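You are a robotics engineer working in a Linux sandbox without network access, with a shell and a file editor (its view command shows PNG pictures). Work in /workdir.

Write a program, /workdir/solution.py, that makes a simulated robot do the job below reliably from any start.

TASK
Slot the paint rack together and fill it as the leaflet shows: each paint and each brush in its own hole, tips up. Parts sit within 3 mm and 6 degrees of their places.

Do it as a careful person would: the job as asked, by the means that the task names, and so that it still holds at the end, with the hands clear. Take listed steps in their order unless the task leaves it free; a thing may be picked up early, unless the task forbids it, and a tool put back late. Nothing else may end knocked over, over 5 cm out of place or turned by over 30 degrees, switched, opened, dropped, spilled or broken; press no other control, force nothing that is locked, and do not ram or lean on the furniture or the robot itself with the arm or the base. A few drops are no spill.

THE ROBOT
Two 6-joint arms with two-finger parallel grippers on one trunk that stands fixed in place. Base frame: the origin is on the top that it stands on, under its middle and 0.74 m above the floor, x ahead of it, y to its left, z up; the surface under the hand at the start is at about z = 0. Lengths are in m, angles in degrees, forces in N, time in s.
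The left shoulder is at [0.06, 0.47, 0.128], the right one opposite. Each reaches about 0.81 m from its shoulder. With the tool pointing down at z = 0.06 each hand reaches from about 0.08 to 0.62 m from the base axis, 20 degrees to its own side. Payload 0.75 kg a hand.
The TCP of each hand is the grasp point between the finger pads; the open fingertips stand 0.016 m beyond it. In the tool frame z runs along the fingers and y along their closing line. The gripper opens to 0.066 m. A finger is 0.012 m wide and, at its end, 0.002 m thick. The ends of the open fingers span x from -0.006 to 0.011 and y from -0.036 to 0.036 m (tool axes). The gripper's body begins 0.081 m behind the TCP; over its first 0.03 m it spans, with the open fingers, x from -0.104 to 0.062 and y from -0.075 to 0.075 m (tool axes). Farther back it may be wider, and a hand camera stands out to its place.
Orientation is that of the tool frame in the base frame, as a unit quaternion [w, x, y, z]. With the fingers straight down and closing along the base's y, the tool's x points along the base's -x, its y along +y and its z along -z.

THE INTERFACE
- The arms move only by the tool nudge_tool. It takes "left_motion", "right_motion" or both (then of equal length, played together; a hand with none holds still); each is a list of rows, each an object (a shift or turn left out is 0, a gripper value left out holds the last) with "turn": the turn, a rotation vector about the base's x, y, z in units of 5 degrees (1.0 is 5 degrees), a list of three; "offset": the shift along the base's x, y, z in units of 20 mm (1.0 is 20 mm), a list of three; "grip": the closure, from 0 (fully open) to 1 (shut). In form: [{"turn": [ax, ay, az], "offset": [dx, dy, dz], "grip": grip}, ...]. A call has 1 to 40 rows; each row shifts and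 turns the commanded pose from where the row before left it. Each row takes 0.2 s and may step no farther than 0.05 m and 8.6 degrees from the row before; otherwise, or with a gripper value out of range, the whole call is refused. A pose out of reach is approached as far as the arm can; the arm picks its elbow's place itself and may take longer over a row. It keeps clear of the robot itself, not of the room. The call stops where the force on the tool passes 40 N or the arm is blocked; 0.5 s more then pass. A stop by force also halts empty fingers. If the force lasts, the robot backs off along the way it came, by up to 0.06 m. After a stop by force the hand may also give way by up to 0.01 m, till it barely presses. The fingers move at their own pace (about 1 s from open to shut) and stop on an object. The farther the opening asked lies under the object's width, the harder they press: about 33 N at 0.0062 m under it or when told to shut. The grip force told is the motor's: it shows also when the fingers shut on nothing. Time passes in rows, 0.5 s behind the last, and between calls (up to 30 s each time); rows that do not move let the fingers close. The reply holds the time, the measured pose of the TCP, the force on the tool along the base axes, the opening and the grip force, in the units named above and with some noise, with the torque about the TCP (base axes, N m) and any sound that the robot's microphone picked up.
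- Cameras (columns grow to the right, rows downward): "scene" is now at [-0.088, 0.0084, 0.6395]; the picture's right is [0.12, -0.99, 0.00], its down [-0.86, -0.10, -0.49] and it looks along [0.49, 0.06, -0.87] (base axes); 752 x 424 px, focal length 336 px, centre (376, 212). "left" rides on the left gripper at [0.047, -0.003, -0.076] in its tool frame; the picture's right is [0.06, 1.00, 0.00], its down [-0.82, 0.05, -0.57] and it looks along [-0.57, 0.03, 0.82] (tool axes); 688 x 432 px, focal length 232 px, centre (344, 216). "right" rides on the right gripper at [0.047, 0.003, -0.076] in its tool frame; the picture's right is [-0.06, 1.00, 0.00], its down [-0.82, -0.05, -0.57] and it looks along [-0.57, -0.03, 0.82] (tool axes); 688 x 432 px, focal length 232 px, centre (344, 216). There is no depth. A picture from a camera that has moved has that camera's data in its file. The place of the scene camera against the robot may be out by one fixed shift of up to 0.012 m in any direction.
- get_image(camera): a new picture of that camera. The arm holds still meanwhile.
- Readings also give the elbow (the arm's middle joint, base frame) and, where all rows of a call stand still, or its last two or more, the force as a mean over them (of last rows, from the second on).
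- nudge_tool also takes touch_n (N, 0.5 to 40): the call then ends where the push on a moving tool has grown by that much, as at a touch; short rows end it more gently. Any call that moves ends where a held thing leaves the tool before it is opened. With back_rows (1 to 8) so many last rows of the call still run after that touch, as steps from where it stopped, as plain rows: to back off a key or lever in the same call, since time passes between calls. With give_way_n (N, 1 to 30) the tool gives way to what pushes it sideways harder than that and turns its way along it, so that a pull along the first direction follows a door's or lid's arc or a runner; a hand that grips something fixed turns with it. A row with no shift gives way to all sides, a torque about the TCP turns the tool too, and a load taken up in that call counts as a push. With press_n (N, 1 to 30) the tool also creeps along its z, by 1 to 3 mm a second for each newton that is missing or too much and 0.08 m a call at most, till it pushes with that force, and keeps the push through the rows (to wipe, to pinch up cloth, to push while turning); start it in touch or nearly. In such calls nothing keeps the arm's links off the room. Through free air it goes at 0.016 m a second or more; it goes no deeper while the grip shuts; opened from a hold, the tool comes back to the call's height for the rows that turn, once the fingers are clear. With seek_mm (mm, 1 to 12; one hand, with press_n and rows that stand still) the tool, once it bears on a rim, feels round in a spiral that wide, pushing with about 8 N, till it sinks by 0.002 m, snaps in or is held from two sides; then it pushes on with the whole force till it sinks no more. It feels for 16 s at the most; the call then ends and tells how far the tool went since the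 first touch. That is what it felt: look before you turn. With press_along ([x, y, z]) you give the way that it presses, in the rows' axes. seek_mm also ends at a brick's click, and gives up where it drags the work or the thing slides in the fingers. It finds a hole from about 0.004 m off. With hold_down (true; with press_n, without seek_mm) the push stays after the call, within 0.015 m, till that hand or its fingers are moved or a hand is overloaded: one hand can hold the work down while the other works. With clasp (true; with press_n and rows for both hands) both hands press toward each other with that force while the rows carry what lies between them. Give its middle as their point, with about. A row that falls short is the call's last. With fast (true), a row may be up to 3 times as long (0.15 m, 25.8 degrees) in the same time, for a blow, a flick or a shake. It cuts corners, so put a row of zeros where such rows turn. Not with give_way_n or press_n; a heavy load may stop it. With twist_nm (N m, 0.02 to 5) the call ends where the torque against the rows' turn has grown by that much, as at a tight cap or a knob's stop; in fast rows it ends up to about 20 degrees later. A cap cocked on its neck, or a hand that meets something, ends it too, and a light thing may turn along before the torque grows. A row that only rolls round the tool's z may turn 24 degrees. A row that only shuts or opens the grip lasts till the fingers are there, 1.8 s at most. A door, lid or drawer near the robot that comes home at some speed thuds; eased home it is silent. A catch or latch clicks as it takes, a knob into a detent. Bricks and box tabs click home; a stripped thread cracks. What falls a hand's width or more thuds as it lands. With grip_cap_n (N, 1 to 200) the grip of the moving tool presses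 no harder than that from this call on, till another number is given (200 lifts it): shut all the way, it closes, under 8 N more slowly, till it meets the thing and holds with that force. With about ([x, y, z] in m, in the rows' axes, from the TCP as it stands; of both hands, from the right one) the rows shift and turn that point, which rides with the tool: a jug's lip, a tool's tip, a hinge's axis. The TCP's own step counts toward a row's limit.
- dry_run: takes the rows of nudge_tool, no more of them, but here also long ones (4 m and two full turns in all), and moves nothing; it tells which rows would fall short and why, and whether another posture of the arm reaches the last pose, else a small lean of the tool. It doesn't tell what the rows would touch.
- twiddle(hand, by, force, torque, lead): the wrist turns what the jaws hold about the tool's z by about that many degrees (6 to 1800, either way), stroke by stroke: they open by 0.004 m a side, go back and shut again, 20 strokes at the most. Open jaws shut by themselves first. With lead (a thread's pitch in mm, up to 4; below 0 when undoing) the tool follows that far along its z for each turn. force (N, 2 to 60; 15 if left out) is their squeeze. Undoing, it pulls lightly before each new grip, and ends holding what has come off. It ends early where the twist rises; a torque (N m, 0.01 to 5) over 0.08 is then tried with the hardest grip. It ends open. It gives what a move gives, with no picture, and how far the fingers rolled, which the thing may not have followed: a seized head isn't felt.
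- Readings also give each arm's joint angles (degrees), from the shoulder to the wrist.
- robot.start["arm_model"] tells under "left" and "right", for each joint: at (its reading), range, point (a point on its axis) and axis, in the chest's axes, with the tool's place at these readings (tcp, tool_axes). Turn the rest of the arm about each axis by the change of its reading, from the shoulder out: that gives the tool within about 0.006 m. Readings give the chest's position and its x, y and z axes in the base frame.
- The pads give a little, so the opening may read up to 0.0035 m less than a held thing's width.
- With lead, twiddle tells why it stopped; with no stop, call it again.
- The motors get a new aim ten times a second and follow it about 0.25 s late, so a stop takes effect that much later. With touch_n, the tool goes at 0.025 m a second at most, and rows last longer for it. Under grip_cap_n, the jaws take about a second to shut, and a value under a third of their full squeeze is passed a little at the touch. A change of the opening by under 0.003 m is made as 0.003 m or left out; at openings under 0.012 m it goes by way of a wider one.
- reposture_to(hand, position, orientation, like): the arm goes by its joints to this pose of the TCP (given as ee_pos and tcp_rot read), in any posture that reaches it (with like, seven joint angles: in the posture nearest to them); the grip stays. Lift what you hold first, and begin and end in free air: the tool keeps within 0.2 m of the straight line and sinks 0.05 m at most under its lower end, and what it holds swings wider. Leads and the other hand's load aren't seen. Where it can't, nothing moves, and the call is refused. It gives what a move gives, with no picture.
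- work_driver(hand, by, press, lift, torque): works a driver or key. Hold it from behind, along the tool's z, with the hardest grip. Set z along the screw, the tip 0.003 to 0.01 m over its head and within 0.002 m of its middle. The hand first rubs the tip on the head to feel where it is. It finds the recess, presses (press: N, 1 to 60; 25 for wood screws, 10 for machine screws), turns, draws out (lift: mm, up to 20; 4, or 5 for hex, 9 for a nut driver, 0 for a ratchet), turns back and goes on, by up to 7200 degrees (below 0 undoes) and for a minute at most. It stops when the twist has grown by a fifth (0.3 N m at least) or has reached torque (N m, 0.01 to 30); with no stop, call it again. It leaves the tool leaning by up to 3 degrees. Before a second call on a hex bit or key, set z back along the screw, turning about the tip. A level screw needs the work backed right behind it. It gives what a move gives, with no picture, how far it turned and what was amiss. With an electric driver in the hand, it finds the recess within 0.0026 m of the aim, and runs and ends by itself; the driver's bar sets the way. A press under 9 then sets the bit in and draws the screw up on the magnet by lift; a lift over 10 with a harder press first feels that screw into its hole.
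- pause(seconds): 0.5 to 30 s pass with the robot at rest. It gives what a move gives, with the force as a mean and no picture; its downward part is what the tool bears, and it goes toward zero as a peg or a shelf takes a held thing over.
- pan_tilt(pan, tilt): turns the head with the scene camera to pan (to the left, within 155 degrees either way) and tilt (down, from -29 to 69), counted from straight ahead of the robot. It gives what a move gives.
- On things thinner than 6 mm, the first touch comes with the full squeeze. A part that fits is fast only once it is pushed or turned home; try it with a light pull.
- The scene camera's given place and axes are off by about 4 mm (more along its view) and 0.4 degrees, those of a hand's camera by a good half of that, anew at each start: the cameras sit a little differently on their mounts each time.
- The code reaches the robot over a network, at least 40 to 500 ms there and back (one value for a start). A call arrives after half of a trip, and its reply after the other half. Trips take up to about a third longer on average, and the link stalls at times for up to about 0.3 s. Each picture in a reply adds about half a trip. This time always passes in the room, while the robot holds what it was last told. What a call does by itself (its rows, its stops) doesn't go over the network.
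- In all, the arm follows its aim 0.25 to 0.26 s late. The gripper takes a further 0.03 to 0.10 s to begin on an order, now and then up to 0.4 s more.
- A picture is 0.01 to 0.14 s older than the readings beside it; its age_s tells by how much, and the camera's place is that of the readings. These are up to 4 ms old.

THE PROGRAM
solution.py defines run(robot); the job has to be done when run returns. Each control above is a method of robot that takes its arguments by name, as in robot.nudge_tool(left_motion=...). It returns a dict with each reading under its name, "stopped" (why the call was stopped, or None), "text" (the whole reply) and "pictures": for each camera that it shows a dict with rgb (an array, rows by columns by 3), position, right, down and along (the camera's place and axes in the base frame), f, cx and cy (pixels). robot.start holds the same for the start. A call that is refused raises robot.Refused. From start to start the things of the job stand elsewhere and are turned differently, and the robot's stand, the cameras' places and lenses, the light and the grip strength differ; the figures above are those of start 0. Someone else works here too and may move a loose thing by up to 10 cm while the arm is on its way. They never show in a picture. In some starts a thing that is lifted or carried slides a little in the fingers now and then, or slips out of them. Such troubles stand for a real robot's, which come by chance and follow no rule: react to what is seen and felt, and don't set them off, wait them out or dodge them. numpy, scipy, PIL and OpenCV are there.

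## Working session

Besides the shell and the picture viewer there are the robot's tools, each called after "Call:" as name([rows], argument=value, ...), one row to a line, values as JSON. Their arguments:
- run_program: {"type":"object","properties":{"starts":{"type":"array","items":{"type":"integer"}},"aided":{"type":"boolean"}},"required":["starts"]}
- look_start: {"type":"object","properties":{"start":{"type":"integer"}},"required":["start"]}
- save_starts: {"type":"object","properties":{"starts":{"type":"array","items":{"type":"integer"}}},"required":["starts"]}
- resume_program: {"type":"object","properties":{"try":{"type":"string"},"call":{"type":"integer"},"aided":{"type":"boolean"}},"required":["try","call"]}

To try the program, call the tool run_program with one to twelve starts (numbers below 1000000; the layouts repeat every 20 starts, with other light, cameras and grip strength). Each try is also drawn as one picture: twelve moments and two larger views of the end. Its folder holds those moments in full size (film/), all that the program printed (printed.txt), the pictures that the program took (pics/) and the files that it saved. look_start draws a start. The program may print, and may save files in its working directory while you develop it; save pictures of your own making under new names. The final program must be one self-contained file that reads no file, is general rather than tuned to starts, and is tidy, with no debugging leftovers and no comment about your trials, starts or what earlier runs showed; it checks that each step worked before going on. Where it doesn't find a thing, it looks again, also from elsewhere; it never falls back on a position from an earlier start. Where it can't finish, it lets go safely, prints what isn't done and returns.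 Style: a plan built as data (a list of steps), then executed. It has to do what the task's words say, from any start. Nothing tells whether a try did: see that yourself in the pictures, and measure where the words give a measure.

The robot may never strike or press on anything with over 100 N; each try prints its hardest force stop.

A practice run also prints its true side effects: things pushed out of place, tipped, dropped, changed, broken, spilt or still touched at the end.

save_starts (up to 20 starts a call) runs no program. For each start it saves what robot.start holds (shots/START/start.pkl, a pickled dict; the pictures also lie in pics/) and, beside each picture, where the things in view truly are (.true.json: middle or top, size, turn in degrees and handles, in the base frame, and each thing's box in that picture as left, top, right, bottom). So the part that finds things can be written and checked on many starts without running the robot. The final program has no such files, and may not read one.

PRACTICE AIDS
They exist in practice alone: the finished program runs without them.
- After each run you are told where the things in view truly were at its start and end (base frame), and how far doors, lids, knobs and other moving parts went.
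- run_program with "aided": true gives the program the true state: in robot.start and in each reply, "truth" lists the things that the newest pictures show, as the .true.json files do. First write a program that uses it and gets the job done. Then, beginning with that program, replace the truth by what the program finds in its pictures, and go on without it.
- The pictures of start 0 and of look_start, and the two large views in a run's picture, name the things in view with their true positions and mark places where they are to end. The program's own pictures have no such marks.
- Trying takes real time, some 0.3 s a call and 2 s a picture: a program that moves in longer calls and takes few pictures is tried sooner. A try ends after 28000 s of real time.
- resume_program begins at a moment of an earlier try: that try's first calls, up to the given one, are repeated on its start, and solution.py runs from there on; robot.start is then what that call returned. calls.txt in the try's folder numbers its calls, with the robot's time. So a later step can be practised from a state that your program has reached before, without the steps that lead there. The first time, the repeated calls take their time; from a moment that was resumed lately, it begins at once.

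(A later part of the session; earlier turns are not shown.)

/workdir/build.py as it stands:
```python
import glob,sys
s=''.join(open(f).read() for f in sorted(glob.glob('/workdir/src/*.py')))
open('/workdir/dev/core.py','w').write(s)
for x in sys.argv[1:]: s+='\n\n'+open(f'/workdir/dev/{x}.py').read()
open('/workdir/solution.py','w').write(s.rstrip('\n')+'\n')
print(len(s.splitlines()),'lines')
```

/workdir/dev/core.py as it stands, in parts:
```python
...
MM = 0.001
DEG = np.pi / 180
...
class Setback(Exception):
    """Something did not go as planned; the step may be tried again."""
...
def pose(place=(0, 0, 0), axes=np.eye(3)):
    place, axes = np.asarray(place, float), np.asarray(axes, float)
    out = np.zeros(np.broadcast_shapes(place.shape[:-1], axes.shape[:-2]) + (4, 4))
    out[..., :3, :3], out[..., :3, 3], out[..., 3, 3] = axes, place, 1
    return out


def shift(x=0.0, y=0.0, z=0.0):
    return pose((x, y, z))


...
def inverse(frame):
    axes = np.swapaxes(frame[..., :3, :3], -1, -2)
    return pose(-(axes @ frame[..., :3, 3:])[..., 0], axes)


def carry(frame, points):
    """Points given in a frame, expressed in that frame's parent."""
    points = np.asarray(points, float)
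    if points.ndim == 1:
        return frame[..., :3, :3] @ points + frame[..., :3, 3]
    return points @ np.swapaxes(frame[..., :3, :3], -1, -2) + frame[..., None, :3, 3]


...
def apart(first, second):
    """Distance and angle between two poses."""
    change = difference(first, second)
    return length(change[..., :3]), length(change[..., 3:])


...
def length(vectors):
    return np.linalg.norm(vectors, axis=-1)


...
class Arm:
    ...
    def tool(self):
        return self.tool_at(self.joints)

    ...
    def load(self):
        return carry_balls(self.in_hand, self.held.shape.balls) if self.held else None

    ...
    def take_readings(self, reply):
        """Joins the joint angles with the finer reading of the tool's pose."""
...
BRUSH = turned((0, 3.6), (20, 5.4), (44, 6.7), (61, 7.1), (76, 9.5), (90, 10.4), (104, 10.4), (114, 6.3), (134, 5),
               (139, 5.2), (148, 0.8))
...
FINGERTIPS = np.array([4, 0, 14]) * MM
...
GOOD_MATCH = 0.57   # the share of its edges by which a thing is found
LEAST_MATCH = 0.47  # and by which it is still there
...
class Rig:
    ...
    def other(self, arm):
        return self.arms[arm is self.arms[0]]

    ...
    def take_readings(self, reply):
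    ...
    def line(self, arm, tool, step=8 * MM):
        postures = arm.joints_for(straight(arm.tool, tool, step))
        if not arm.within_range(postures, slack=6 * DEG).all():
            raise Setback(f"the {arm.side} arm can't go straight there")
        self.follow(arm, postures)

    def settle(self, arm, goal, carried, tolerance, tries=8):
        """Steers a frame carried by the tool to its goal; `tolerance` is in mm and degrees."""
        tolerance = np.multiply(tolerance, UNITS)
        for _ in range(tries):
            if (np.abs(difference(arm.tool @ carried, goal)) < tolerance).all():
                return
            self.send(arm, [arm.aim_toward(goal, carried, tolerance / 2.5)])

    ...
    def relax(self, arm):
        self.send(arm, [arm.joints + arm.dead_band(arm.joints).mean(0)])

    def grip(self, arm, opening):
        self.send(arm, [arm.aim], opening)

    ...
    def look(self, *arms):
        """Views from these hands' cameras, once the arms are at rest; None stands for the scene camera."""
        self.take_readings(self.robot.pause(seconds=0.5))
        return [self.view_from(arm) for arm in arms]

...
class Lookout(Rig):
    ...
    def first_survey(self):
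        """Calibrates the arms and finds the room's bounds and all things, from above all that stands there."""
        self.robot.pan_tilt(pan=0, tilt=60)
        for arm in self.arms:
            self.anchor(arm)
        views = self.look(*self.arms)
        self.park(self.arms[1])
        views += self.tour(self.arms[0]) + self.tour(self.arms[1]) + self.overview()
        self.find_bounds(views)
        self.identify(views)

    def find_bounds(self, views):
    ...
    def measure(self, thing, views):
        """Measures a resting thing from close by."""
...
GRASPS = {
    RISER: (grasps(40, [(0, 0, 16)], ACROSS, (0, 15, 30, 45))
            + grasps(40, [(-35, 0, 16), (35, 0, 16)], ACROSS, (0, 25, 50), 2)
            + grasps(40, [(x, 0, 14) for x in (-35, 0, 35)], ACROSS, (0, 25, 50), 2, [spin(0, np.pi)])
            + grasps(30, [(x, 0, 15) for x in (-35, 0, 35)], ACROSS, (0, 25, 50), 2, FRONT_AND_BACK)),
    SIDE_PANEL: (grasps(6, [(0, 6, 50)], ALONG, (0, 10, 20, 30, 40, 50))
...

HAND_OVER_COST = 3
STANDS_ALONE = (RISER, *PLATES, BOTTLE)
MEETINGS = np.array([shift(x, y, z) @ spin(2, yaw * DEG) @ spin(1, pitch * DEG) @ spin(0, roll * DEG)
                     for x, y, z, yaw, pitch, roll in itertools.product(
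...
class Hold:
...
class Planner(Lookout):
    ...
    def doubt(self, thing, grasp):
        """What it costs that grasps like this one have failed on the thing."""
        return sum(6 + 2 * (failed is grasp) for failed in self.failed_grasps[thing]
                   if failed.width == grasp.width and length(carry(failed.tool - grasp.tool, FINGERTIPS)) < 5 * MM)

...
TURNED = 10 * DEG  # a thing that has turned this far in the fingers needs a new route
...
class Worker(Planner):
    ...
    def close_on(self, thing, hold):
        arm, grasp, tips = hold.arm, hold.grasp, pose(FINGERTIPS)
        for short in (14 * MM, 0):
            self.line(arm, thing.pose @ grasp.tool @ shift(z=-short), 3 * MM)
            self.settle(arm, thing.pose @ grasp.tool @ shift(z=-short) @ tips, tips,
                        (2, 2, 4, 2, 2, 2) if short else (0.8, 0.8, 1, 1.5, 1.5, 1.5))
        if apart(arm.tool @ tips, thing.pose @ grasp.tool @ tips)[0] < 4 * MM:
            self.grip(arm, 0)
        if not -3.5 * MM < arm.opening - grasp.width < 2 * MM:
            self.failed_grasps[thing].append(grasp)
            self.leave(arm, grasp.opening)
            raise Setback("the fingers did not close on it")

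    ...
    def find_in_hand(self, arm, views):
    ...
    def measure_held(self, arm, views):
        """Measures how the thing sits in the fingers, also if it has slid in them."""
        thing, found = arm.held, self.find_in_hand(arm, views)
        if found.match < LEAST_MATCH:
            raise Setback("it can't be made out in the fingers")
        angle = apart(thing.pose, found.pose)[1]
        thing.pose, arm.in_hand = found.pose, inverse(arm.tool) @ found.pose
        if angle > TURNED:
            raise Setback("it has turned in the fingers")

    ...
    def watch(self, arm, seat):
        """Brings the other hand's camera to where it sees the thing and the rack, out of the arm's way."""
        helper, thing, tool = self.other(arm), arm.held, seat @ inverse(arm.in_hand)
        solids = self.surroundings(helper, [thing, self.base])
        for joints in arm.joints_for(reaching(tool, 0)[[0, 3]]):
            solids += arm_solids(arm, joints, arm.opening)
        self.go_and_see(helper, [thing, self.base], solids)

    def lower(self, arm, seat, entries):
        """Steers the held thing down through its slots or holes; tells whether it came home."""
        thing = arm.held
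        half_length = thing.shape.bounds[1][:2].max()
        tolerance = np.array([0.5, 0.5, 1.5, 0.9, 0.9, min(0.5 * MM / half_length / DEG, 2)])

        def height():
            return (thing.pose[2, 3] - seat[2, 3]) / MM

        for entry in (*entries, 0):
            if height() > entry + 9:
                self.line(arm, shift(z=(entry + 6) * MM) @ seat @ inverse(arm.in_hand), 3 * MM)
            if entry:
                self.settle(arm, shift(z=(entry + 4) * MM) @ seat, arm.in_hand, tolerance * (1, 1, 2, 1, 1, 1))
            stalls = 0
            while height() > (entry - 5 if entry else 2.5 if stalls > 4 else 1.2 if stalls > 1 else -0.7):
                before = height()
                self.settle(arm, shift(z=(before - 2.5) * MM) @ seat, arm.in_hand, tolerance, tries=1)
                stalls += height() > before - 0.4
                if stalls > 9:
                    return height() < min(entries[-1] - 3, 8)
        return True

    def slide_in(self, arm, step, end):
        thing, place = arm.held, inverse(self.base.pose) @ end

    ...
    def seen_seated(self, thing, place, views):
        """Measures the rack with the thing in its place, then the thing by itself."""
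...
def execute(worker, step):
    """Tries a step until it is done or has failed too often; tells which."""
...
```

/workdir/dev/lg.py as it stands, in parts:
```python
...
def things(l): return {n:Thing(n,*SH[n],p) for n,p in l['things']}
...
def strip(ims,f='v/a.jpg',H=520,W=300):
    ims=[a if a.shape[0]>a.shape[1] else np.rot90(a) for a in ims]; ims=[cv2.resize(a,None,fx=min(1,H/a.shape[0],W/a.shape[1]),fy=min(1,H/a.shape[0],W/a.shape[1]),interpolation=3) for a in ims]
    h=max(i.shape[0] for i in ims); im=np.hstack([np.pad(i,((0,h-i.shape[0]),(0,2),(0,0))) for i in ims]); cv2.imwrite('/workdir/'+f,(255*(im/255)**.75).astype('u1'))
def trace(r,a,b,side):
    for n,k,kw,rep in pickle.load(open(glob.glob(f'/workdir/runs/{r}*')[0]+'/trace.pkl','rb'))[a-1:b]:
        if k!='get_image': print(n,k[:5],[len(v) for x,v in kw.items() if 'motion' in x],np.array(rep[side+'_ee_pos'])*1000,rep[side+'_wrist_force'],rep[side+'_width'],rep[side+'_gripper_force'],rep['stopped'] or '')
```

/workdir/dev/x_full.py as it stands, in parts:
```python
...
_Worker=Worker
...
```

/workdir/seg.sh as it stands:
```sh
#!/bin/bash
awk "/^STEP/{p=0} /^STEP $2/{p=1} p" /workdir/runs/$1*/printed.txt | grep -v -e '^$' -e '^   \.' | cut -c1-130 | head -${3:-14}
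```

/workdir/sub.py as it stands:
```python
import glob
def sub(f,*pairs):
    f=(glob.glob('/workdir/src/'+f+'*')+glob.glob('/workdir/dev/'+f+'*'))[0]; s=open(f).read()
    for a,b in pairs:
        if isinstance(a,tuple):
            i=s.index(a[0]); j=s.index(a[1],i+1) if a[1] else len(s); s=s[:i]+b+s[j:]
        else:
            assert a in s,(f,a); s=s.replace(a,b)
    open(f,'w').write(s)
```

```bash
cd /workdir; cat > dev/x_rel.py <<'E'
PLAN=[PLAN[i] for i in (1,2,4,12)]+[PLAN[i] for i in (0,3,5,6,7,8,9,10,11,13)]
def _run(robot):
    s=Worker(robot,PLAN); s.shut_in=lambda:[]
    s.first_survey()
    K={}
    si=s.slide_in
    def slide(arm,step,end):
        K.update(arm=arm,tool=inverse(arm.in_hand),place=inverse(s.base.pose)@end,thing=arm.held); return si(arm,step,end)
    s.slide_in=slide
    for p in PLAN[:4]: assert execute(s,p)
    s.quiet=2
    arm,thing,place=K['arm'],K['thing'],K['place']; s.base.riders=s.base.riders[:-1]; s.things.append(thing)
    g=min(GRASPS[BRUSH],key=lambda g:length((g.tool-K['tool']).ravel())); R=s.robot; key=arm.side+'_motion'
    def tr():
        T=R.last['truth']; c=[t for t in T if 'orange' in t['name']][0]; b=[t for t in T if 'lower' in t['name']][0]
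        e=(np.subtract(c['centre'],b['centre'])@s.base.pose[:3,:3])[:2]/MM-(-60,0)
        return c['tilt'],round(length(e),1),round(c['centre'][2]*1000-78)
    def raw(rows,**k): s.take_readings(R.nudge_tool(**{key:rows},**k))
    for i in range(35):
        v='ABCDE'[i%5]; seat=s.base.pose@place
        s.grip(arm,g.opening); thing.pose=seat; _Worker.close_on(s,thing,Hold(arm,g))
        arm.held,arm.in_hand=thing,inverse(arm.tool)@thing.pose
        s.line(arm,shift(z=20*MM)@arm.tool,3*MM)
        V=s.look(*s.arms); s.measure(s.base,V); s.measure_held(arm,V); seat=s.base.pose@place
        _Worker.lower(s,arm,seat,(9,)); a=tr(); w=arm.opening; arm.held=None
        if v!='B': s.relax(arm)
        if v=='C': raw([{'grip':1},{},{}],grip_cap_n=1)
        if v=='E':
            for cap in (12,5,2,1): raw([{'grip':1},{}],grip_cap_n=cap)
        b=tr(); f=R.last[arm.side+'_gripper_force']
        if v in 'DE': s.grip(arm,w+3.1*MM); s.take_readings(R.pause(seconds=1))
        c=tr(); w2=arm.opening
        s.grip(arm,w+8*MM); s.line(arm,arm.tool@shift(z=-30*MM),4*MM)
        if v in 'CE': raw([{}],grip_cap_n=200)
        s.take_readings(R.pause(seconds=3)); V=s.look(*s.arms); s.seen_seated(thing,place,V); m=inverse(s.base.pose@place)@thing.pose
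        print('REL',v,a,b,c,tr(),'own',round(length(carry(m,(0,0,.074))[:2])/MM,1),round(np.arccos(m[2,2])/DEG,1),f,w2,flush=True)
E
python3 build.py x_full x_rel
```

```text
2254 lines
```

Call:
run_program(starts=[14,34,18,6], aided=true)

```text
start 14: the program ran to its end; ended at 1655 s after 1520 calls; force stops 0; side effects: none; picture: runs/028_start14/film.png
truly, at the start (base frame, m): slotted rack base middle [0.325, -0.005, 0.011], turned -88.0 degrees; riser block middle [0.144, -0.11, 0.015], turned -37.0 degrees; stepped side panel middle [0.386, 0.307, 0.046], turned 154.0 degrees; stepped side panel middle [0.348, 0.325, 0.046], turned 154.0 degrees; notched back panel middle [0.424, 0.288, 0.055], turned -116.0 degrees; upper hole plate middle [0.363, -0.295, 0.016], turned -94.0 degrees; lower hole plate middle [0.281, -0.236, 0.017], turned 95.0 degrees; black paint dropper middle [0.229, 0.221, 0.04], turned -16.0 degrees; grey paint dropper middle [0.057, 0.335, 0.04], turned -172.0 degrees; white paint dropper middle [0.2, 0.144, 0.04], turned 174.0 degrees; yellow paint dropper middle [0.161, 0.051, 0.04], turned -33.0 degrees; brown paint dropper middle [0.169, 0.242, 0.04], turned 63.0 degrees; green paint dropper middle [0.462, -0.082, 0.04], turned -177.0 degrees; short orange brush middle [0.454, -0.33, 0.074], turned -101.0 degrees; short teal brush middle [0.464, -0.279, 0.074], turned -101.0 degrees; slotted parts holder middle [0.386, 0.307, 0.013], turned -116.0 degrees
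truly, at the end (base frame, m): slotted rack base middle [0.323, -0.007, 0.011], turned -86.0 degrees; riser block middle [0.144, -0.11, 0.015], turned -37.0 degrees; stepped side panel middle [0.316, 0.078, 0.043], turned -86.0 degrees; stepped side panel middle [0.328, -0.093, 0.043], turned -86.0 degrees; notched back panel middle [0.424, 0.288, 0.055], turned -116.0 degrees; upper hole plate middle [0.363, -0.295, 0.016], turned -94.0 degrees; lower hole plate middle [0.291, -0.01, 0.045], turned 94.0 degrees; black paint dropper middle [0.229, 0.221, 0.04], turned -16.0 degrees; grey paint dropper middle [0.057, 0.335, 0.04], turned -172.0 degrees; white paint dropper middle [0.2, 0.144, 0.04], turned 174.0 degrees; yellow paint dropper middle [0.161, 0.051, 0.04], turned -33.0 degrees; brown paint dropper middle [0.169, 0.242, 0.04], turned 63.0 degrees; green paint dropper middle [0.462, -0.082, 0.04], turned -177.0 degrees; short orange brush middle [0.284, 0.046, 0.078], turned -179.0 degrees; short teal brush middle [0.464, -0.279, 0.074], turned -101.0 degrees; ribbed parts rest middle [0.312, -0.227, 0.007], turned -91.0 degrees

start 34: the program ran to its end; ended at 1009 s after 706 calls; force stops 0; side effects: none; picture: runs/028_start34/film.png
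truly, at the start (base frame, m): slotted rack base middle [0.325, -0.005, 0.011], turned -88.0 degrees; riser block middle [0.144, -0.11, 0.015], turned -37.0 degrees; stepped side panel middle [0.386, 0.307, 0.046], turned 154.0 degrees; stepped side panel middle [0.348, 0.325, 0.046], turned 154.0 degrees; notched back panel middle [0.424, 0.288, 0.055], turned -116.0 degrees; upper hole plate middle [0.363, -0.295, 0.016], turned -94.0 degrees; lower hole plate middle [0.281, -0.236, 0.017], turned 95.0 degrees; black paint dropper middle [0.229, 0.221, 0.04], turned -16.0 degrees; grey paint dropper middle [0.057, 0.335, 0.04], turned -172.0 degrees; white paint dropper middle [0.2, 0.144, 0.04], turned 174.0 degrees; yellow paint dropper middle [0.161, 0.051, 0.04], turned -33.0 degrees; brown paint dropper middle [0.169, 0.242, 0.04], turned 63.0 degrees; green paint dropper middle [0.462, -0.083, 0.04], turned -177.0 degrees; short orange brush middle [0.454, -0.33, 0.074], turned -101.0 degrees; short teal brush middle [0.464, -0.279, 0.074], turned -101.0 degrees; ribbed parts rest middle [0.312, -0.227, 0.007], turned -91.0 degrees
truly, at the end (base frame, m): slotted rack base middle [0.326, -0.006, 0.011], turned -88.0 degrees; riser block middle [0.144, -0.11, 0.015], turned -37.0 degrees; stepped side panel middle [0.324, 0.08, 0.043], turned -88.0 degrees; stepped side panel middle [0.329, -0.092, 0.043], turned -88.0 degrees; notched back panel middle [0.424, 0.288, 0.055], turned -116.0 degrees; upper hole plate middle [0.363, -0.295, 0.016], turned -94.0 degrees; lower hole plate middle [0.296, -0.008, 0.045], turned 92.0 degrees; black paint dropper middle [0.229, 0.221, 0.04], turned -16.0 degrees; grey paint dropper middle [0.057, 0.335, 0.04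], turned -172.0 degrees; white paint dropper middle [0.2, 0.144, 0.04], turned 174.0 degrees; yellow paint dropper middle [0.161, 0.051, 0.04], turned -33.0 degrees; brown paint dropper middle [0.169, 0.242, 0.04], turned 63.0 degrees; green paint dropper middle [0.462, -0.083, 0.04], turned -177.0 degrees; short orange brush middle [0.297, 0.068, 0.08], turned -165.0 degrees; ribbed parts rest middle [0.312, -0.227, 0.007], turned -91.0 degrees; slotted parts holder middle [0.386, 0.307, 0.013], turned -116.0 degrees

start 18: the program ran to its end; ended at 741 s after 582 calls; force stops 0; side effects: none; picture: runs/028_start18/film.png
truly, at the start (base frame, m): slotted rack base middle [0.363, -0.004, 0.011], turned -94.0 degrees; riser block middle [0.053, -0.209, 0.015], turned 69.0 degrees; stepped side panel middle [0.389, 0.256, 0.046], turned -155.0 degrees; stepped side panel middle [0.351, 0.239, 0.046], turned -155.0 degrees; notched back panel middle [0.427, 0.274, 0.055], turned -65.0 degrees; upper hole plate middle [0.265, -0.342, 0.017], turned -108.0 degrees; lower hole plate middle [0.232, -0.243, 0.017], turned -113.0 degrees; black paint dropper middle [0.266, 0.209, 0.04], turned 5.0 degrees; grey paint dropper middle [0.2, 0.242, 0.04], turned -49.0 degrees; white paint dropper middle [0.19, -0.002, 0.04], turned 146.0 degrees; yellow paint dropper middle [0.045, 0.134, 0.04], turned 159.0 degrees; brown paint dropper middle [0.237, 0.032, 0.04], turned -93.0 degrees; green paint dropper middle [0.163, 0.336, 0.04], turned 48.0 degrees; short orange brush middle [0.442, -0.369, 0.074], turned -90.0 degrees; short teal brush middle [0.442, -0.317, 0.074], turned -90.0 degrees; slotted parts holder middle [0.389, 0.256,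 0.013], turned -65.0 degrees
truly, at the end (base frame, m): slotted rack base middle [0.363, -0.004, 0.011], turned -95.0 degrees; riser block middle [0.053, -0.209, 0.015], turned 69.0 degrees; stepped side panel middle [0.37, 0.082, 0.043], turned -95.0 degrees; stepped side panel middle [0.356, -0.089, 0.043], turned -95.0 degrees; notched back panel middle [0.427, 0.274, 0.055], turned -65.0 degrees; upper hole plate middle [0.265, -0.342, 0.017], turned -108.0 degrees; lower hole plate middle [0.333, 0.0, 0.045], turned 85.0 degrees; black paint dropper middle [0.266, 0.209, 0.04], turned 5.0 degrees; grey paint dropper middle [0.2, 0.242, 0.04], turned -49.0 degrees; white paint dropper middle [0.19, -0.002, 0.04], turned 146.0 degrees; yellow paint dropper middle [0.045, 0.134, 0.04], turned 159.0 degrees; brown paint dropper middle [0.237, 0.032, 0.04], turned -93.0 degrees; green paint dropper middle [0.163, 0.336, 0.04], turned 48.0 degrees; short orange brush middle [0.341, 0.062, 0.078], turned 116.0 degrees; short teal brush middle [0.442, -0.317, 0.074], turned -90.0 degrees; slotted parts holder middle [0.389, 0.257, 0.013], turned -65.0 degrees

start 6: the program ran to its end; ended at 1103 s after 801 calls; force stops 0; side effects: none; picture: runs/028_start6/film.png
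truly, at the start (base frame, m): slotted rack base middle [0.377, 0.03, 0.011], turned -87.0 degrees; riser block middle [0.129, -0.106, 0.015], turned -109.0 degrees; stepped side panel middle [0.433, 0.237, 0.046], turned -176.0 degrees; stepped side panel middle [0.391, 0.234, 0.046], turned -176.0 degrees; notched back panel middle [0.475, 0.24, 0.055], turned -86.0 degrees; upper hole plate middle [0.429, -0.212, 0.017], turned -58.0 degrees; lower hole plate middle [0.327, -0.247, 0.012], turned 122.0 degrees; black paint dropper middle [0.317, 0.197, 0.04], turned 5.0 degrees; grey paint dropper middle [0.412, 0.385, 0.04], turned -120.0 degrees; white paint dropper middle [0.175, 0.21, 0.04], turned -172.0 degrees; yellow paint dropper middle [0.241, 0.197, 0.04], turned 137.0 degrees; brown paint dropper middle [0.159, 0.289, 0.04], turned 93.0 degrees; green paint dropper middle [0.192, 0.059, 0.04], turned -57.0 degrees; short orange brush middle [0.615, -0.269, 0.074], turned -64.0 degrees; short teal brush middle [0.593, -0.222, 0.074], turned -64.0 degrees; slotted parts holder middle [0.433, 0.237, 0.013], turned -86.0 degrees
truly, at the end (base frame, m): slotted rack base middle [0.38, 0.03, 0.011], turned -88.0 degrees; riser block middle [0.129, -0.106, 0.015], turned -109.0 degrees; stepped side panel middle [0.377, 0.116, 0.043], turned -88.0 degrees; stepped side panel middle [0.383, -0.056, 0.043], turned -88.0 degrees; notched back panel middle [0.476, 0.24, 0.055], turned -86.0 degrees; upper hole plate middle [0.429, -0.212, 0.017], turned -58.0 degrees; lower hole plate middle [0.349, 0.029, 0.045], turned -88.0 degrees; black paint dropper middle [0.317, 0.197, 0.04], turned 5.0 degrees; grey paint dropper middle [0.412, 0.385, 0.04],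 turned -120.0 degrees; white paint dropper middle [0.175, 0.21, 0.04], turned -172.0 degrees; yellow paint dropper middle [0.241, 0.197, 0.04], turned 137.0 degrees; brown paint dropper middle [0.159, 0.289, 0.04], turned 93.0 degrees; green paint dropper middle [0.192, 0.059, 0.04], turned -57.0 degrees; short orange brush middle [0.35, 0.091, 0.078], turned -43.0 degrees; short teal brush middle [0.593, -0.222, 0.074], turned -64.0 degrees; slotted parts holder middle [0.434, 0.237, 0.013], turned -86.0 degrees
```

```bash
cd /workdir; for d in runs/028*; do grep -v '^$' $d/printed.txt | tail -3 | cut -c1-120; done; cat > dev/relstat.py <<'E'
import glob,re,collections,sys
R=collections.defaultdict(list); M=[]
for d in sorted(glob.glob(f'runs/{sys.argv[1]}*')):
    for l in open(d+'/printed.txt'):
        if l.startswith('REL'):
            T=[eval(x) for x in re.findall(r'\([^)]*\)',l)]; own=l.split('own')[1].split()
            R[l[4]].append(f"{T[1][0]}{T[2][0]}{T[3][0]}"+('*' if T[3][1]>3 else '')); M.append((T[3][1],float(own[0]),T[3][0],float(own[1]))); last=l
            if len(R[l[4]])==1: print(l.strip())
for k,v in R.items(): print(k,*v)
import numpy as np; M=np.array(M); print((M[:,1]-M[:,0]).mean(),(M[:,1]-M[:,0]).std(),(M[:,3]-M[:,2]).mean(),(M[:,3]-M[:,2]).std())
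E
python3 dev/relstat.py 028
```

```text
    raise Setback("the fingers did not close on it")
<run_path>.Setback: the fingers did not close on it
END 1520 1449 67
    raise Setback("the fingers did not close on it")
<run_path>.Setback: the fingers did not close on it
END 582 683 41
    raise Setback("the fingers did not close on it")
<run_path>.Setback: the fingers did not close on it
END 706 888 47
    raise Setback("the fingers did not close on it")
<run_path>.Setback: the fingers did not close on it
END 801 971 68
REL A (0, 0.2, 0) (0, 0.2, 0) (0, 0.2, 0) (2, 2.0, 0) own 1.5 2.1 32.7 0.0096
REL B (1, 0.8, 0) (1, 0.8, 0) (1, 0.8, 0) (2, 2.2, 0) own 1.6 3.1 33.1 0.0096
REL C (1, 0.9, 0) (1, 0.9, 0) (1, 0.9, 0) (2, 2.3, 0) own 2.7 2.6 3.1 0.0105
REL D (1, 1.9, 0) (1, 1.9, 1) (2, 2.3, 0) (2, 2.2, 0) own 2.3 1.8 33.1 0.0124
REL E (2, 2.1, 0) (2, 2.1, 1) (3, 2.1, 0) (3, 2.1, 0) own 2.9 2.1 3.3 0.0115
A 002 331 335* 110 222 333* 112 220 003* 003* 110 442 114*
B 112 110 224 113 111 224* 001 111 221 222 112 113 225*
C 112 113 113 113 115* 225* 222 225* 112 111 222 113
D 122 222 344 233 244* 111 100 367* 322 122
E 233 222 122 122 155* 533 010 22424* 233 266*
-0.42931034482758623 2.117579019466827 -0.3120689655172414 3.173276213360293
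```

```bash
cd /workdir; for d in runs/028*; do echo $d; grep '^REL' $d/printed.txt | grep -E '\(([4-9]|24),' | cut -c5-100; done
```

```text
runs/028_start14
A (3, 2.0, 0) (3, 2.0, 1) (3, 2.0, 1) (5, 3.9, 0) own 3.3 4.7 32.7 0.0096
B (2, 0.3, 0) (2, 0.3, 0) (2, 0.3, 0) (4, 2.9, 0) own 2.2 3.5 32.5 0.0093
D (3, 1.0, 0) (3, 0.5, 0) (4, 1.9, 0) (4, 1.9, 0) own 2.3 3.5 33.1 0.0124
C (1, 0.9, 7) (1, 1.5, 8) (1, 1.5, 8) (5, 3.7, 0) own 4.0 4.7 3.2 0.0105
D (2, 0.9, 0) (2, 0.9, 0) (4, 3.1, 0) (4, 3.2, 0) own 3.3 2.9 32.9 0.0124
E (0, 1.3, 6) (1, 1.2, 7) (5, 3.0, 0) (5, 3.5, 0) own 4.4 5.2 3.3 0.0115
B (2, 0.9, 9) (2, 0.9, 9) (2, 0.9, 9) (4, 3.1, 0) own 3.1 2.8 32.5 0.0096
C (1, 0.8, 8) (2, 2.9, 7) (2, 2.9, 7) (5, 4.4, 0) own 4.1 4.5 3.2 0.0105
runs/028_start18
E (5, 4.2, 7) (5, 5.0, 11) (3, 3.0, 0) (3, 2.9, 0) own 3.5 3.8 3.3 0.0122
C (1, 0.3, 0) (2, 0.3, 0) (2, 0.3, 0) (5, 3.4, 0) own 3.9 4.8 3.5 0.0104
runs/028_start34
D (3, 0.8, 8) (3, 1.2, 8) (6, 5.2, 7) (7, 5.0, 7) own 5.5 6.4 32.7 0.0124
E (3, 1.2, 8) (2, 0.8, 8) (24, 16.2, 2) (24, 16.2, 2) own 0.2 0.2 4.0 0.0118
runs/028_start6
A (4, 3.5, 0) (4, 3.1, 0) (4, 3.1, 0) (2, 2.1, 0) own 2.3 1.9 31.3 0.0096
E (1, 1.0, 8) (2, 0.5, 11) (6, 3.9, 0) (6, 3.9, 0) own 3.9 5.5 3.1 0.0114
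A (1, 2.0, 12) (1, 1.8, 13) (1, 1.8, 13) (4, 3.3, 0) own 2.7 4.3 30.7 0.0093
B (2, 1.4, 11) (2, 1.4, 11) (2, 1.4, 11) (5, 3.7, 0) own 3.0 4.7 31.0 0.0096
```

```bash
cd /workdir; for k in orange teal; do for d in runs/02[57]_*; do ./seg.sh $(basename $d) $k 30 | grep ' lower' | sed -E 's/.*(True|False) [0-9]+ ([0-9]+) \[([^]]*)\].*/\3/' ; done; done | awk '{printf "%.1f/%.1f/%.1f ", sqrt($1*$1+$2*$2),$3,sqrt($4*$4+$5*$5)}'; echo; ./seg.sh 027_start84 back 60 | cut -c1-120;  ./seg.sh 027_start72 white 30 | cut -c1-120; ./seg.sh 027_start83 lower 20 | grep -v fit
```

```text
1.8/2.3/0.7 1.8/0.3/0.6 0.9/-0.7/0.2 0.8/3.4/0.8 1.0/0.4/0.0 1.3/1.5/0.6 0.7/1.4/0.4 1.2/0.9/0.5 0.6/0.4/0.4 0.9/-0.4/0.2 1.4/3.2/1.1 1.5/2.2/0.5 1.5/0.2/0.4 1.0/0.1/0.2 1.4/1.1/0.3 1.3/1.5/0.1 2.2/0.1/0.4 1.9/0.7/0.4 1.6/0.5/0.7 1.5/1.5/0.4 1.8/0.3/0.8 1.3/1.2/0.9 1.2/0.4/0.1 1.7/0.5/0.2 1.2/1.3/0.5 1.9/0.1/0.6 1.6/0.7/0.4 1.6/0.2/0.2 1.7/0.4/0.4 0.9/-0.2/0.4 1.7/0.6/0.6 2.1/0.5/0.7 1.5/0.2/0.3 1.5/1.3/0.4 0.4/-1.3/0.2 1.9/0.3/0.4 1.4/-0.3/0.6 1.8/0.3/0.6 2.1/0.8/0.2 1.2/0.9/0.5 0.8/0.4/0.2 1.1/1.3/0.3 1.4/1.5/0.4 0.6/-1.5/0.1 2.2/2.2/0.5 1.5/-0.2/0.2 
STEP back panel 271 485 460
 route 280 l[0,0,72]w6l10
  fit back panel [73] [ 0.4 -0.1 -0.   0.  -0.4 -0.1] 0.76 101
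  fit back panel [74] [ 0.8 -0.2 -0.   0.1 -0.3 -0. ] 0.84 98
  closed 286 9 [ 0.2  0.2 -1.  -0.1 -0.1  0.4] 0.0056
  fitw back panel [75, 76] [ 0.4  0.2 -1.2  0.   0.2 -0.2] 0.76 284 err [-0.2  3.1 -1.6]
  fit base [77, 78] [ 0.1 -0.6  0.1 -0.   0.  -0.2] 0.88 415
  fitw back panel [77, 78] [ 0.8 -0.  -0.2  0.3 -0.6 -0.3] 0.83 271 err [-0.9  2.7 -0.4]
  fit base [79, 80] [ 0.1  0.3  0.  -0.   0.   0. ] 0.88 401
  fitw back panel [79, 80] [-0.4 -0.7  0.1 -0.4  0.2 -0.1] 0.85 256 err [-0.4  2.4 -0.1]
 lower False 310 36 [-1.7  4.7 13.4  0.6 -0.6  0.3] tips [-0.7 -0.1 73. ] 0.0053
  fit base [81, 82] [ 3.1 -2.5  0.1  0.  -0.1 -0.7] 0.45 396
back panel: the base is not where it was
STEP back panel 356 623 590
GONE ['base'] 83 85
GONE ['base'] 83 92
FOUND 388 0 base [298.9 -30.4   0.   -0.1   0.2 -90.6]0.87
 route 388 l[-1,0,73]w5l10
  fit base [93, 94] [-0.2 -0.2  0.1 -0.  -0.   0.1] 0.85 426
  fitw back panel [93, 94] [-0.3 -9.9  3.2 -8.4  0.4  0.2] 0.85 266 err [-1.3  2.1  0.7]
back panel: the left arm can't go straight there
STEP back panel 399 726 679
 route 407 l[0,0,71]w5l1>r[94,0,24]w8l90>l[0,0,72]w6l20
  fitw back panel [98, 99, 100] [-0.7 -1.  -0.8 -0.3  0.4 -0.2] 0.85 243 err [-1.3  3.4  0.4]
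  closed 413 4 [ 0.1  0.   0.3 -0.1 -0.1 -0.1] 0.0076
  fitw back panel [101, 102, 103] [-0.5  0.  -1.   0.  -0.4 -0.1] 0.83 254 err [-1.8  3.8 -0.1]
  closed 428 8 [ 0.2 -0.4  1.2 -0.2  0.2  0.2] 0.0053
  fit base [104, 105] [ 0.1  0.5  0.1 -0.  -0.1 -0.1] 0.93 476
  fitw back panel [104, 105] [ 0.1 -0.3  0.1 -0.4  0.2 -0.2] 0.84 279 err [-1.1  3.6 -0.4]
  fit base [106, 107] [ 0.2 -0.4 -0.  -0.  -0.   0. ] 0.91 481
  fitw back panel [106, 107] [ 0.2 -0.5 -0.9 -0.2 -0.2 -0. ] 0.84 279 err [-0.9  2.6 -1.2]
 lower True 451 33 [-0.2  0.6 -0.7  0.2  0.2 -0.1] tips [ 0.5 -0.  71.8] 0.0053
  fit base [108, 109] [-0.2  0.1 -0.1  0.  -0.  -0.1] 0.82 388
  fitw back panel [108, 109] [-0.1 -2.6  0.4 -0.8  0.1  0. ] 0.87 136 err [-1.6  1.8 -0.3]
  fit rack [110, 111] [ 0.2  0.2 -0.   0.   0.   0.1] 0.8 538
  fitw back panel [110, 111] [ 0.1 -1.4  0.1  0.3  0.2  0.1] 0.75 192 err [-1.8  2.5  0.3]
STEP white paint 509 857 828
 route 518 r[0,0,60]w17l15
  fit white paint [141] [ 0.1  0.1  0.  -0.   0.  -0. ] 0.92 56
  fit white paint [142] [-0.1 -0.1  0.1  0.  -0.   0. ] 0.88 71
  closed 524 5 [ 0.4 -0.3 -0.7  0.2  0.4  0.1] 0.0162
  fitw white paint [143, 144] [ 0.4  0.1  3.6 -0.5  0.2  0. ] 0.93 126 err [-0.5 -0.5  4.3]
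  fit base [146, 145] [ 0.3 -0.   0.3  0.1  0.   0.1] 0.83 898
  fitw white paint [145, 146] [-0.   0.7 -0.8  0.9  0.2  0. ] 0.77 156 err [-1.3 -1.6  0.9]
  fit base [148, 147] [ 0.2  0.1  0.2  0.1 -0.1 -0. ] 0.86 888
  fitw white paint [147, 148] [-0.1  0.2 -0.   0.1  0.   0.1] 0.8 145 err [-1.7 -0.4  1.2]
 lower True 544 11 [ 0.3  1.8 -0.   0.5 -0.2 -0.2] tips [-0.4  0.5 61.7] 0.0162
  fit base [150, 149] [-0.1 -0.5 -0.1  0.   0.1 -0. ] 0.85 735
  fitw white paint [149, 150] [ 0.6  0.3 -0.2  0.3 -0.6 -0. ] 0.41 46 err [-1.2 -0.9  0.1]
  fitw white paint [149, 150] [-25.6 -15.5   0.  -14.4  23.3  -0. ] 0.54 84 err [-11.5  -6.8  -3.9]
white paint: it has turned in the fingers
STEP white paint 562 966 950
 route 571 r[-1,-1,68]w16l42
  fit base [155, 154] [ 0.5  0.3 -0.1  0.   0.   0.2] 0.7 455
  fitw white paint [154, 155] [ 27.9  -7.6   4.2  -6.2 -22.5  -0.2] 0.4 156 err [ 2.7 -2.4 -7.1]
  fitw white paint [154, 155] [ 26.9  -6.7  10.8  -6.3 -25.4  -0.1] 0.55 159 err [-0.2 -1.5 -1.4]
white paint: it has turned in the fingers
STEP white paint 581 1021 1027
 route 589 r[-1,0,65]w16l16
  fit base [160, 159] [-0.1  0.2 -0.1  0.   0.  -0.3] 0.81 888
  fitw white paint [159, 160] [ 0.2  0.4  2.7  1.  -0.9 -0. ] 0.7 162 err [-1.9 -0.5  0.7]
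  fit base [162, 161] [ 0.  -0.1  0.1 -0.  -0.1 -0. ] 0.78 891
  fitw white paint [161, 162] [ 0.3 -0.   0.2 -0.1 -0.4 -0. ] 0.81 147 err [-1.  -0.6  1.2]
 lower True 600 16 [ 1.2  1.8  0.5  0.6 -0.1  0.2] tips [ 0.2  0.2 61.6] 0.0162
  fit base [164, 163] [ 0.5 -0.1 -0.1 -0.  -0.1 -0. ] 0.69 717
  fitw white paint [163, 164] [ 0.4 -0.3 -0.2 -0.  -0.3  0. ] 0.73 53 err [-0.9 -0.3  0.2]
STEP lower plate 355 549 535
 route 363 r[0,0,3]w14l0
  closed 369 13 [ -4.8   0.4 -58.7  -0.8  -0.3  -0.5] 0.0369
lower plate: the fingers did not close on it
STEP lower plate 385 595 565
 route 391 r[0,0,3]w14l0
  closed 398 13 [  4.   -2.5 -59.    0.1   0.7  -1. ] 0.0369
lower plate: the fingers did not close on it
STEP lower plate 414 636 596
 route 421 r[0,0,4]w44l0
  closed 427 11 [ 1.   1.   0.1  0.4 -0.  -0.6] 0.0435
```

```bash
cd /workdir; f(){ awk "/^STEP/{p=0} /^STEP $2/{p=1} p" runs/$1/printed.txt | grep -E '^   \. [0-9]' | head -$3 | tail -$4 | sed -E 's/ +/ /g; s/^ \. //' ; echo; }; f 027_start73 orange 30 15;  f 027_start77 teal 30 13; f 027_start84 back 36 36
```

```text
856 [ 0.2 0.3 12.8 0.4 -0. 0. ] [-2.3, -5.9, 2.2]
857 [-0.1 0.4 11.2 0.4 0. 0.1] [3.2, 9.1, 2.9]
858 [-0.7 -0. 11. 0. 0.1 -0.5] [3.3, 7.5, 2.1]
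859 [-1.2 -0.3 10.9 0. 0.2 -0.5] [0.2, -1.3, 3.5]
860 [-1.2 -0.3 10.4 0. 0.2 -0.5] [2.5, 5.0, 1.5]
861 [-0.5 0.4 9.2 0.1 0. -0.5] [2.5, 5.6, 3.2]
862 [ 0.4 -0.7 9.2 0.1 0. -0.5] [1.2, 2.7, 2.7]
863 [-0.4 -0.7 7.8 0.2 -0.1 -0.8] [-5.4, -13.9, -1.9]
864 [-1.2 0.4 8. 0.2 -0.1 -0.9] [-1.4, -1.3, 0.7]
865 [-1.4 0.5 7.8 0.1 -0.1 -1.2] [2.8, 5.6, 3.3]
866 [ 0.1 1.2 4.1 0.3 -0.2 -1.2] [2.8, 6.4, 2.6]
867 [-0.6 0.2 2.2 0.1 0.1 -1. ] [2.3, 6.1, 3.3]
868 [ 1. -0.1 1.1 0.2 -0.1 -0.8] [-3.5, -8.4, 0.1]
869 [ 1.1 0.3 0.4 0.4 -0.1 -0.8] [-5.6, -12.2, 2.7]
870 [-0.9 -0.6 0. 0. 0.1 -0.8] [3.8, 13.0, 4.7]

914 [ 0.8 -0.5 45. -0.2 -0.2 0.2] [2.7, 3.8, 2.8]
915 [ 1. 0.9 43.8 -0.2 -0.3 0.2] [-3.5, -6.8, -1.3]
916 [-0.3 0.2 39.8 -0.3 -0. 0.2] [2.2, 2.7, 4.3]
917 [ 1. 0.4 13.8 0.1 0. 0.2] [-0.4, 0.5, 4.7]
918 [ 0.3 0. 12.9 0.1 0.2 0.2] [1.4, 3.8, 1.9]
919 [ 0.3 0. 11.4 0.1 0.1 0.2] [2.3, 5.2, 3.4]
920 [-0.2 -0.2 9.3 0. 0.1 0.2] [2.9, 5.1, 3.7]
921 [-0.8 -0.2 6.4 0.1 0.2 0.2] [2.4, 5.3, 3.3]
922 [-0.4 -0.3 6.2 0.1 0.1 0.2] [1.2, 2.7, 3.2]
923 [-0.6 -0.3 5.1 0.1 0.1 0.2] [2.3, 4.5, 3.4]
924 [ 0.3 -0.2 0.8 0.1 -0.3 0.2] [5.1, 9.2, 4.9]
925 [ 0.8 0.1 1.1 0.2 -0.4 0.2] [-6.7, -11.4, -1.4]
926 [ 1.2 -0.1 0.9 0.1 -0.5 0.2] [0.1, -0.8, 6.2]

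311 [-0.5 -0.4 65.4 -0.4 0.3 -0.1] [6.0, -9.7, 4.3]
312 [-1.2 -0.6 63.7 -0.5 0.5 -0. ] [2.7, -4.3, 2.5]
313 [ 1.5 -0.7 63.7 -0.3 0.1 -0.2] [2.9, -3.8, 2.9]
314 [-3.1 -0.5 57.5 -0.7 0.9 -0.1] [-0.8, 1.0, -1.1]
315 [-2.2 -0.1 57.7 -0.7 0.7 0.1] [-2.1, 2.6, 0.3]
316 [ 0.1 0.5 56.1 -0.4 0.4 0.1] [5.1, -5.9, 4.7]
317 [-0.4 0.4 33.2 -0.2 0.4 -0.1] [12.9, -21.6, 3.5]
318 [-2.1 -0.6 33.7 -0.2 0.4 -0. ] [13.5, -23.0, 2.0]
319 [-1.5 -0.7 33.8 -0.1 0.3 0. ] [3.5, -3.4, -0.6]
320 [ 0.6 -0.1 37.4 0.1 -0.1 -0.2] [-2.7, 6.2, -3.7]
321 [-1. 0.5 35.6 0. 0.1 -0. ] [4.9, -9.3, 3.1]
322 [-0.9 0.7 35.3 -0. 0.1 0.2] [1.6, -2.4, 1.1]
323 [ 1.1 1.4 35.4 0.2 -0.2 0.1] [0.2, -1.0, -2.4]
324 [-1.3 -0.3 33. -0.1 0.3 -0.1] [7.4, -11.1, 2.3]
325 [ 1. -1.6 33.3 0. -0. -0.1] [3.6, -5.3, 0.2]
326 [ 0. 0.8 29.7 0. -0.1 0.1] [2.5, -4.5, 3.9]
327 [ 0.1 1. 29.2 0.1 -0.1 0.1] [-2.5, 3.4, 3.7]
328 [ 1.2 1.2 29. 0.2 -0.2 0.1] [3.6, -4.7, 11.0]
329 [ 1.1 1.1 29.1 0.2 -0.2 0.1] [2.7, -3.0, 2.8]
330 [-0.1 1.1 29.1 0.3 -0.1 0.1] [9.9, -16.1, 8.7]
331 [-0. 1.2 28.9 0.3 -0.1 0.1] [-8.7, 15.0, -3.2]
332 [ 0.6 0.9 29. 0.4 -0.2 0. ] [-4.4, 7.9, 3.2]
333 [ 0.7 0.5 28.4 0.4 -0.1 0.1] [0.4, 2.9, 3.6]
334 [-1.5 1.2 25.6 0.3 0.2 0.2] [2.9, -0.6, 10.6]
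335 [-1.8 5.2 14.2 0.3 -0.4 0.1] [4.6, -4.0, 16.2]
336 [-1.8 5. 13.5 0.4 -0.4 0.1] [6.8, -7.4, 15.1]
337 [-1.9 4.9 13.4 0.4 -0.4 0.1] [4.8, -1.5, 14.6]
338 [-1.7 4.8 13.4 0.4 -0.5 0.2] [7.0, -4.9, 17.0]
339 [-1.9 4.8 13.4 0.5 -0.5 0.2] [8.3, -8.5, 16.3]
340 [-1.7 4.8 13.4 0.5 -0.5 0.2] [7.2, -7.2, 16.7]
341 [-1.8 5. 13.4 0.5 -0.5 0.2] [7.1, -6.0, 16.1]
342 [-1.9 4.9 13.4 0.5 -0.5 0.2] [5.9, -5.6, 16.5]
343 [-1.8 4.8 13.4 0.6 -0.6 0.2] [7.6, -7.8, 17.5]
344 [-1.7 4.9 13.3 0.6 -0.6 0.2] [7.5, -6.4, 17.6]
345 [-1.7 4.8 13.4 0.6 -0.6 0.3] [8.0, -8.1, 17.2]
346 [-1.7 4.7 13.4 0.6 -0.6 0.3] [7.4, -7.7, 17.1]
```

```bash
cd /workdir; python3 - <<'E'
from dev.lg import *
o=[]
for d in sorted(glob.glob('runs/027*')):
    TR=[x for x in pickle.load(open(f'{d}/trace.pkl','rb')) if 'left_width' in x[3]][-200:]
    for i in range(3,len(TR)):
        for s in('left','right'):
            if .009<TR[i-1][3][s+'_width']<.011 and TR[i][3][s+'_width']>.012:
                P=[np.array(TR[j][3][s+'_ee_pos'])*1000 for j in(i-2,i-1,i)]
                o.append(f"{length((P[1]-P[0])[:2]):.1f}/{length((P[2]-P[1])[:2]):.1f}")
print(*o)
L=log('027_start72')
strip([pic(L[i],'white paint',sc=3) for i in (149,150)]+[pic(L[i],'white paint',sc=3,over=False,T=things(L[150])['white paint'].pose@shift(z=.06)) for i in (154,155)],H=360,W=260)
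E
```

```text
0.2/0.0 0.2/0.1 0.1/0.1 0.8/0.5 0.3/1.0 0.6/0.6 0.5/1.3 0.0/0.2 0.2/0.4 0.2/0.0 0.4/0.2 0.5/0.8 0.1/0.0 0.4/0.1 0.1/0.1 0.1/0.3 0.9/0.4 0.4/0.6 0.1/0.5 0.0/0.1 0.3/0.9 0.1/0.4 0.1/0.2 0.2/0.4
```

View /workdir/v/a.jpg

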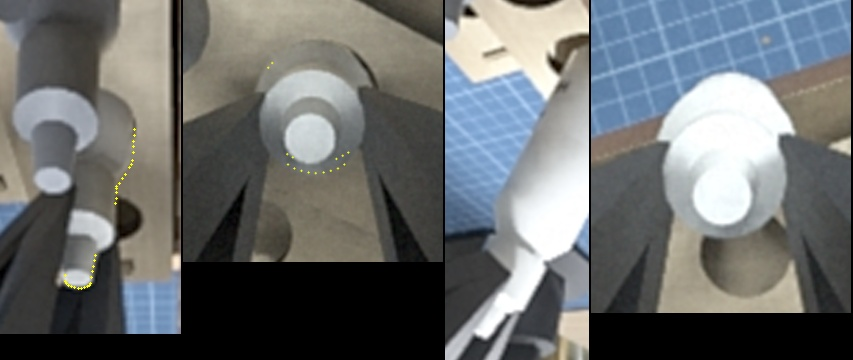

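```bash
cd /workdir; python3 - <<'E'
from sub import sub
sub('90',("""        if apart(arm.tool @ tips, thing.pose @ grasp.tool @ tips)[0] < 4 * MM:
            self.grip(arm, 0)
        if not -3.5 * MM < arm.opening - grasp.width < 2 * MM:
            self.failed_grasps[thing].append(grasp)
""","""        miss = carry(inverse(thing.pose @ grasp.tool) @ arm.tool, FINGERTIPS) - FINGERTIPS
        if length(miss) < 4 * MM:
            self.grip(arm, 0)
        if not -3.5 * MM < arm.opening - grasp.width < 2 * MM:
            self.failed_grasps[thing].append((grasp, BLOCKED_COST if miss[2] < -2 * MM else MISSED_COST))
"""),
("""        if found.match < LEAST_MATCH:
            raise Setback("it can't be made out in the fingers")
        angle = apart(thing.pose, found.pose)[1]
        thing.pose, arm.in_hand = found.pose, inverse(arm.tool) @ found.pose
        if angle > TURNED:
""","""        has_turned = apart(thing.pose, found.pose)[1] > TURNED
        if found.match < (GOOD_MATCH if has_turned else LEAST_MATCH):
            raise Setback("it can't be made out in the fingers")
        thing.pose, arm.in_hand = found.pose, inverse(arm.tool) @ found.pose
        if has_turned:
"""),
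("""            views = self.look(*self.arms)
            self.measure(self.base, views)
""","""            views = self.look(*self.arms)
            if self.find_in_hand(arm, views).match < GOOD_MATCH:
                self.watch(arm, end)
                views += self.look(self.other(arm), None)
            self.measure(self.base, views)
"""),
("""                    return height() < min(entries[-1] - 3, 8)
        return True
""","""                    return height() < min(entries[-1] - 3, 8)
        if thing.shape is BRUSH:  # it leans the less, the nearer its foot stands to the socket's middle
            self.settle(arm, shift(z=max(height(), 1.5) * MM) @ seat, arm.in_hand, tolerance, tries=12)
        return True
"""))
sub('85',("HAND_OVER_COST = 3\n","HAND_OVER_COST = 3\nMISSED_COST, BLOCKED_COST = 3, 12  # of a grasp at which the fingers have missed, or have met something\n"),
("sum(6 + 2 * (failed is grasp) for failed in self.failed_grasps[thing]","sum(cost + 2 * (failed is grasp) for failed, cost in self.failed_grasps[thing]"))
E
grep -n failed_grasps src/*.py dev/x_*.py | cut -c1-140; python3 build.py
cat runs/02[57]_*/printed.txt | grep '^  fitw' | sed -E 's/^  fitw ([a-z]+ [a-z]*) ?.*\] ([0-9.]+) ([0-9]+) err.*/\1 \2 \3/' | awk '{k=$1" "$2; m=$(NF-1); n[k]++; if(m<0.57)a[k]++; if(m<0.65)b[k]++} END{for(k in n) if(n[k]>20) print k,n[k],a[k]+0,b[k]+0}'
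```

```text
src/85_route.py:25:        self.failed_grasps = defaultdict(list)
src/85_route.py:29:        return sum(cost + 2 * (failed is grasp) for failed, cost in self.failed_grasps[thing]
src/90_work.py:41:            self.failed_grasps[thing].append((grasp, BLOCKED_COST if miss[2] < -2 * MM else MISSED_COST))
src/90_work.py:77:        self.failed_grasps[thing].clear()
2152 lines
teal brush 116 0 0
white paint 121 4 11
green paint 118 0 4
brown paint 116 2 16
yellow paint 115 0 3
upper plate 126 4 5
orange brush 115 0 0
right side 126 1 7
grey paint 117 4 13
lower plate 120 0 0
left side 125 5 12
back panel 129 0 0
black paint 115 0 4
```

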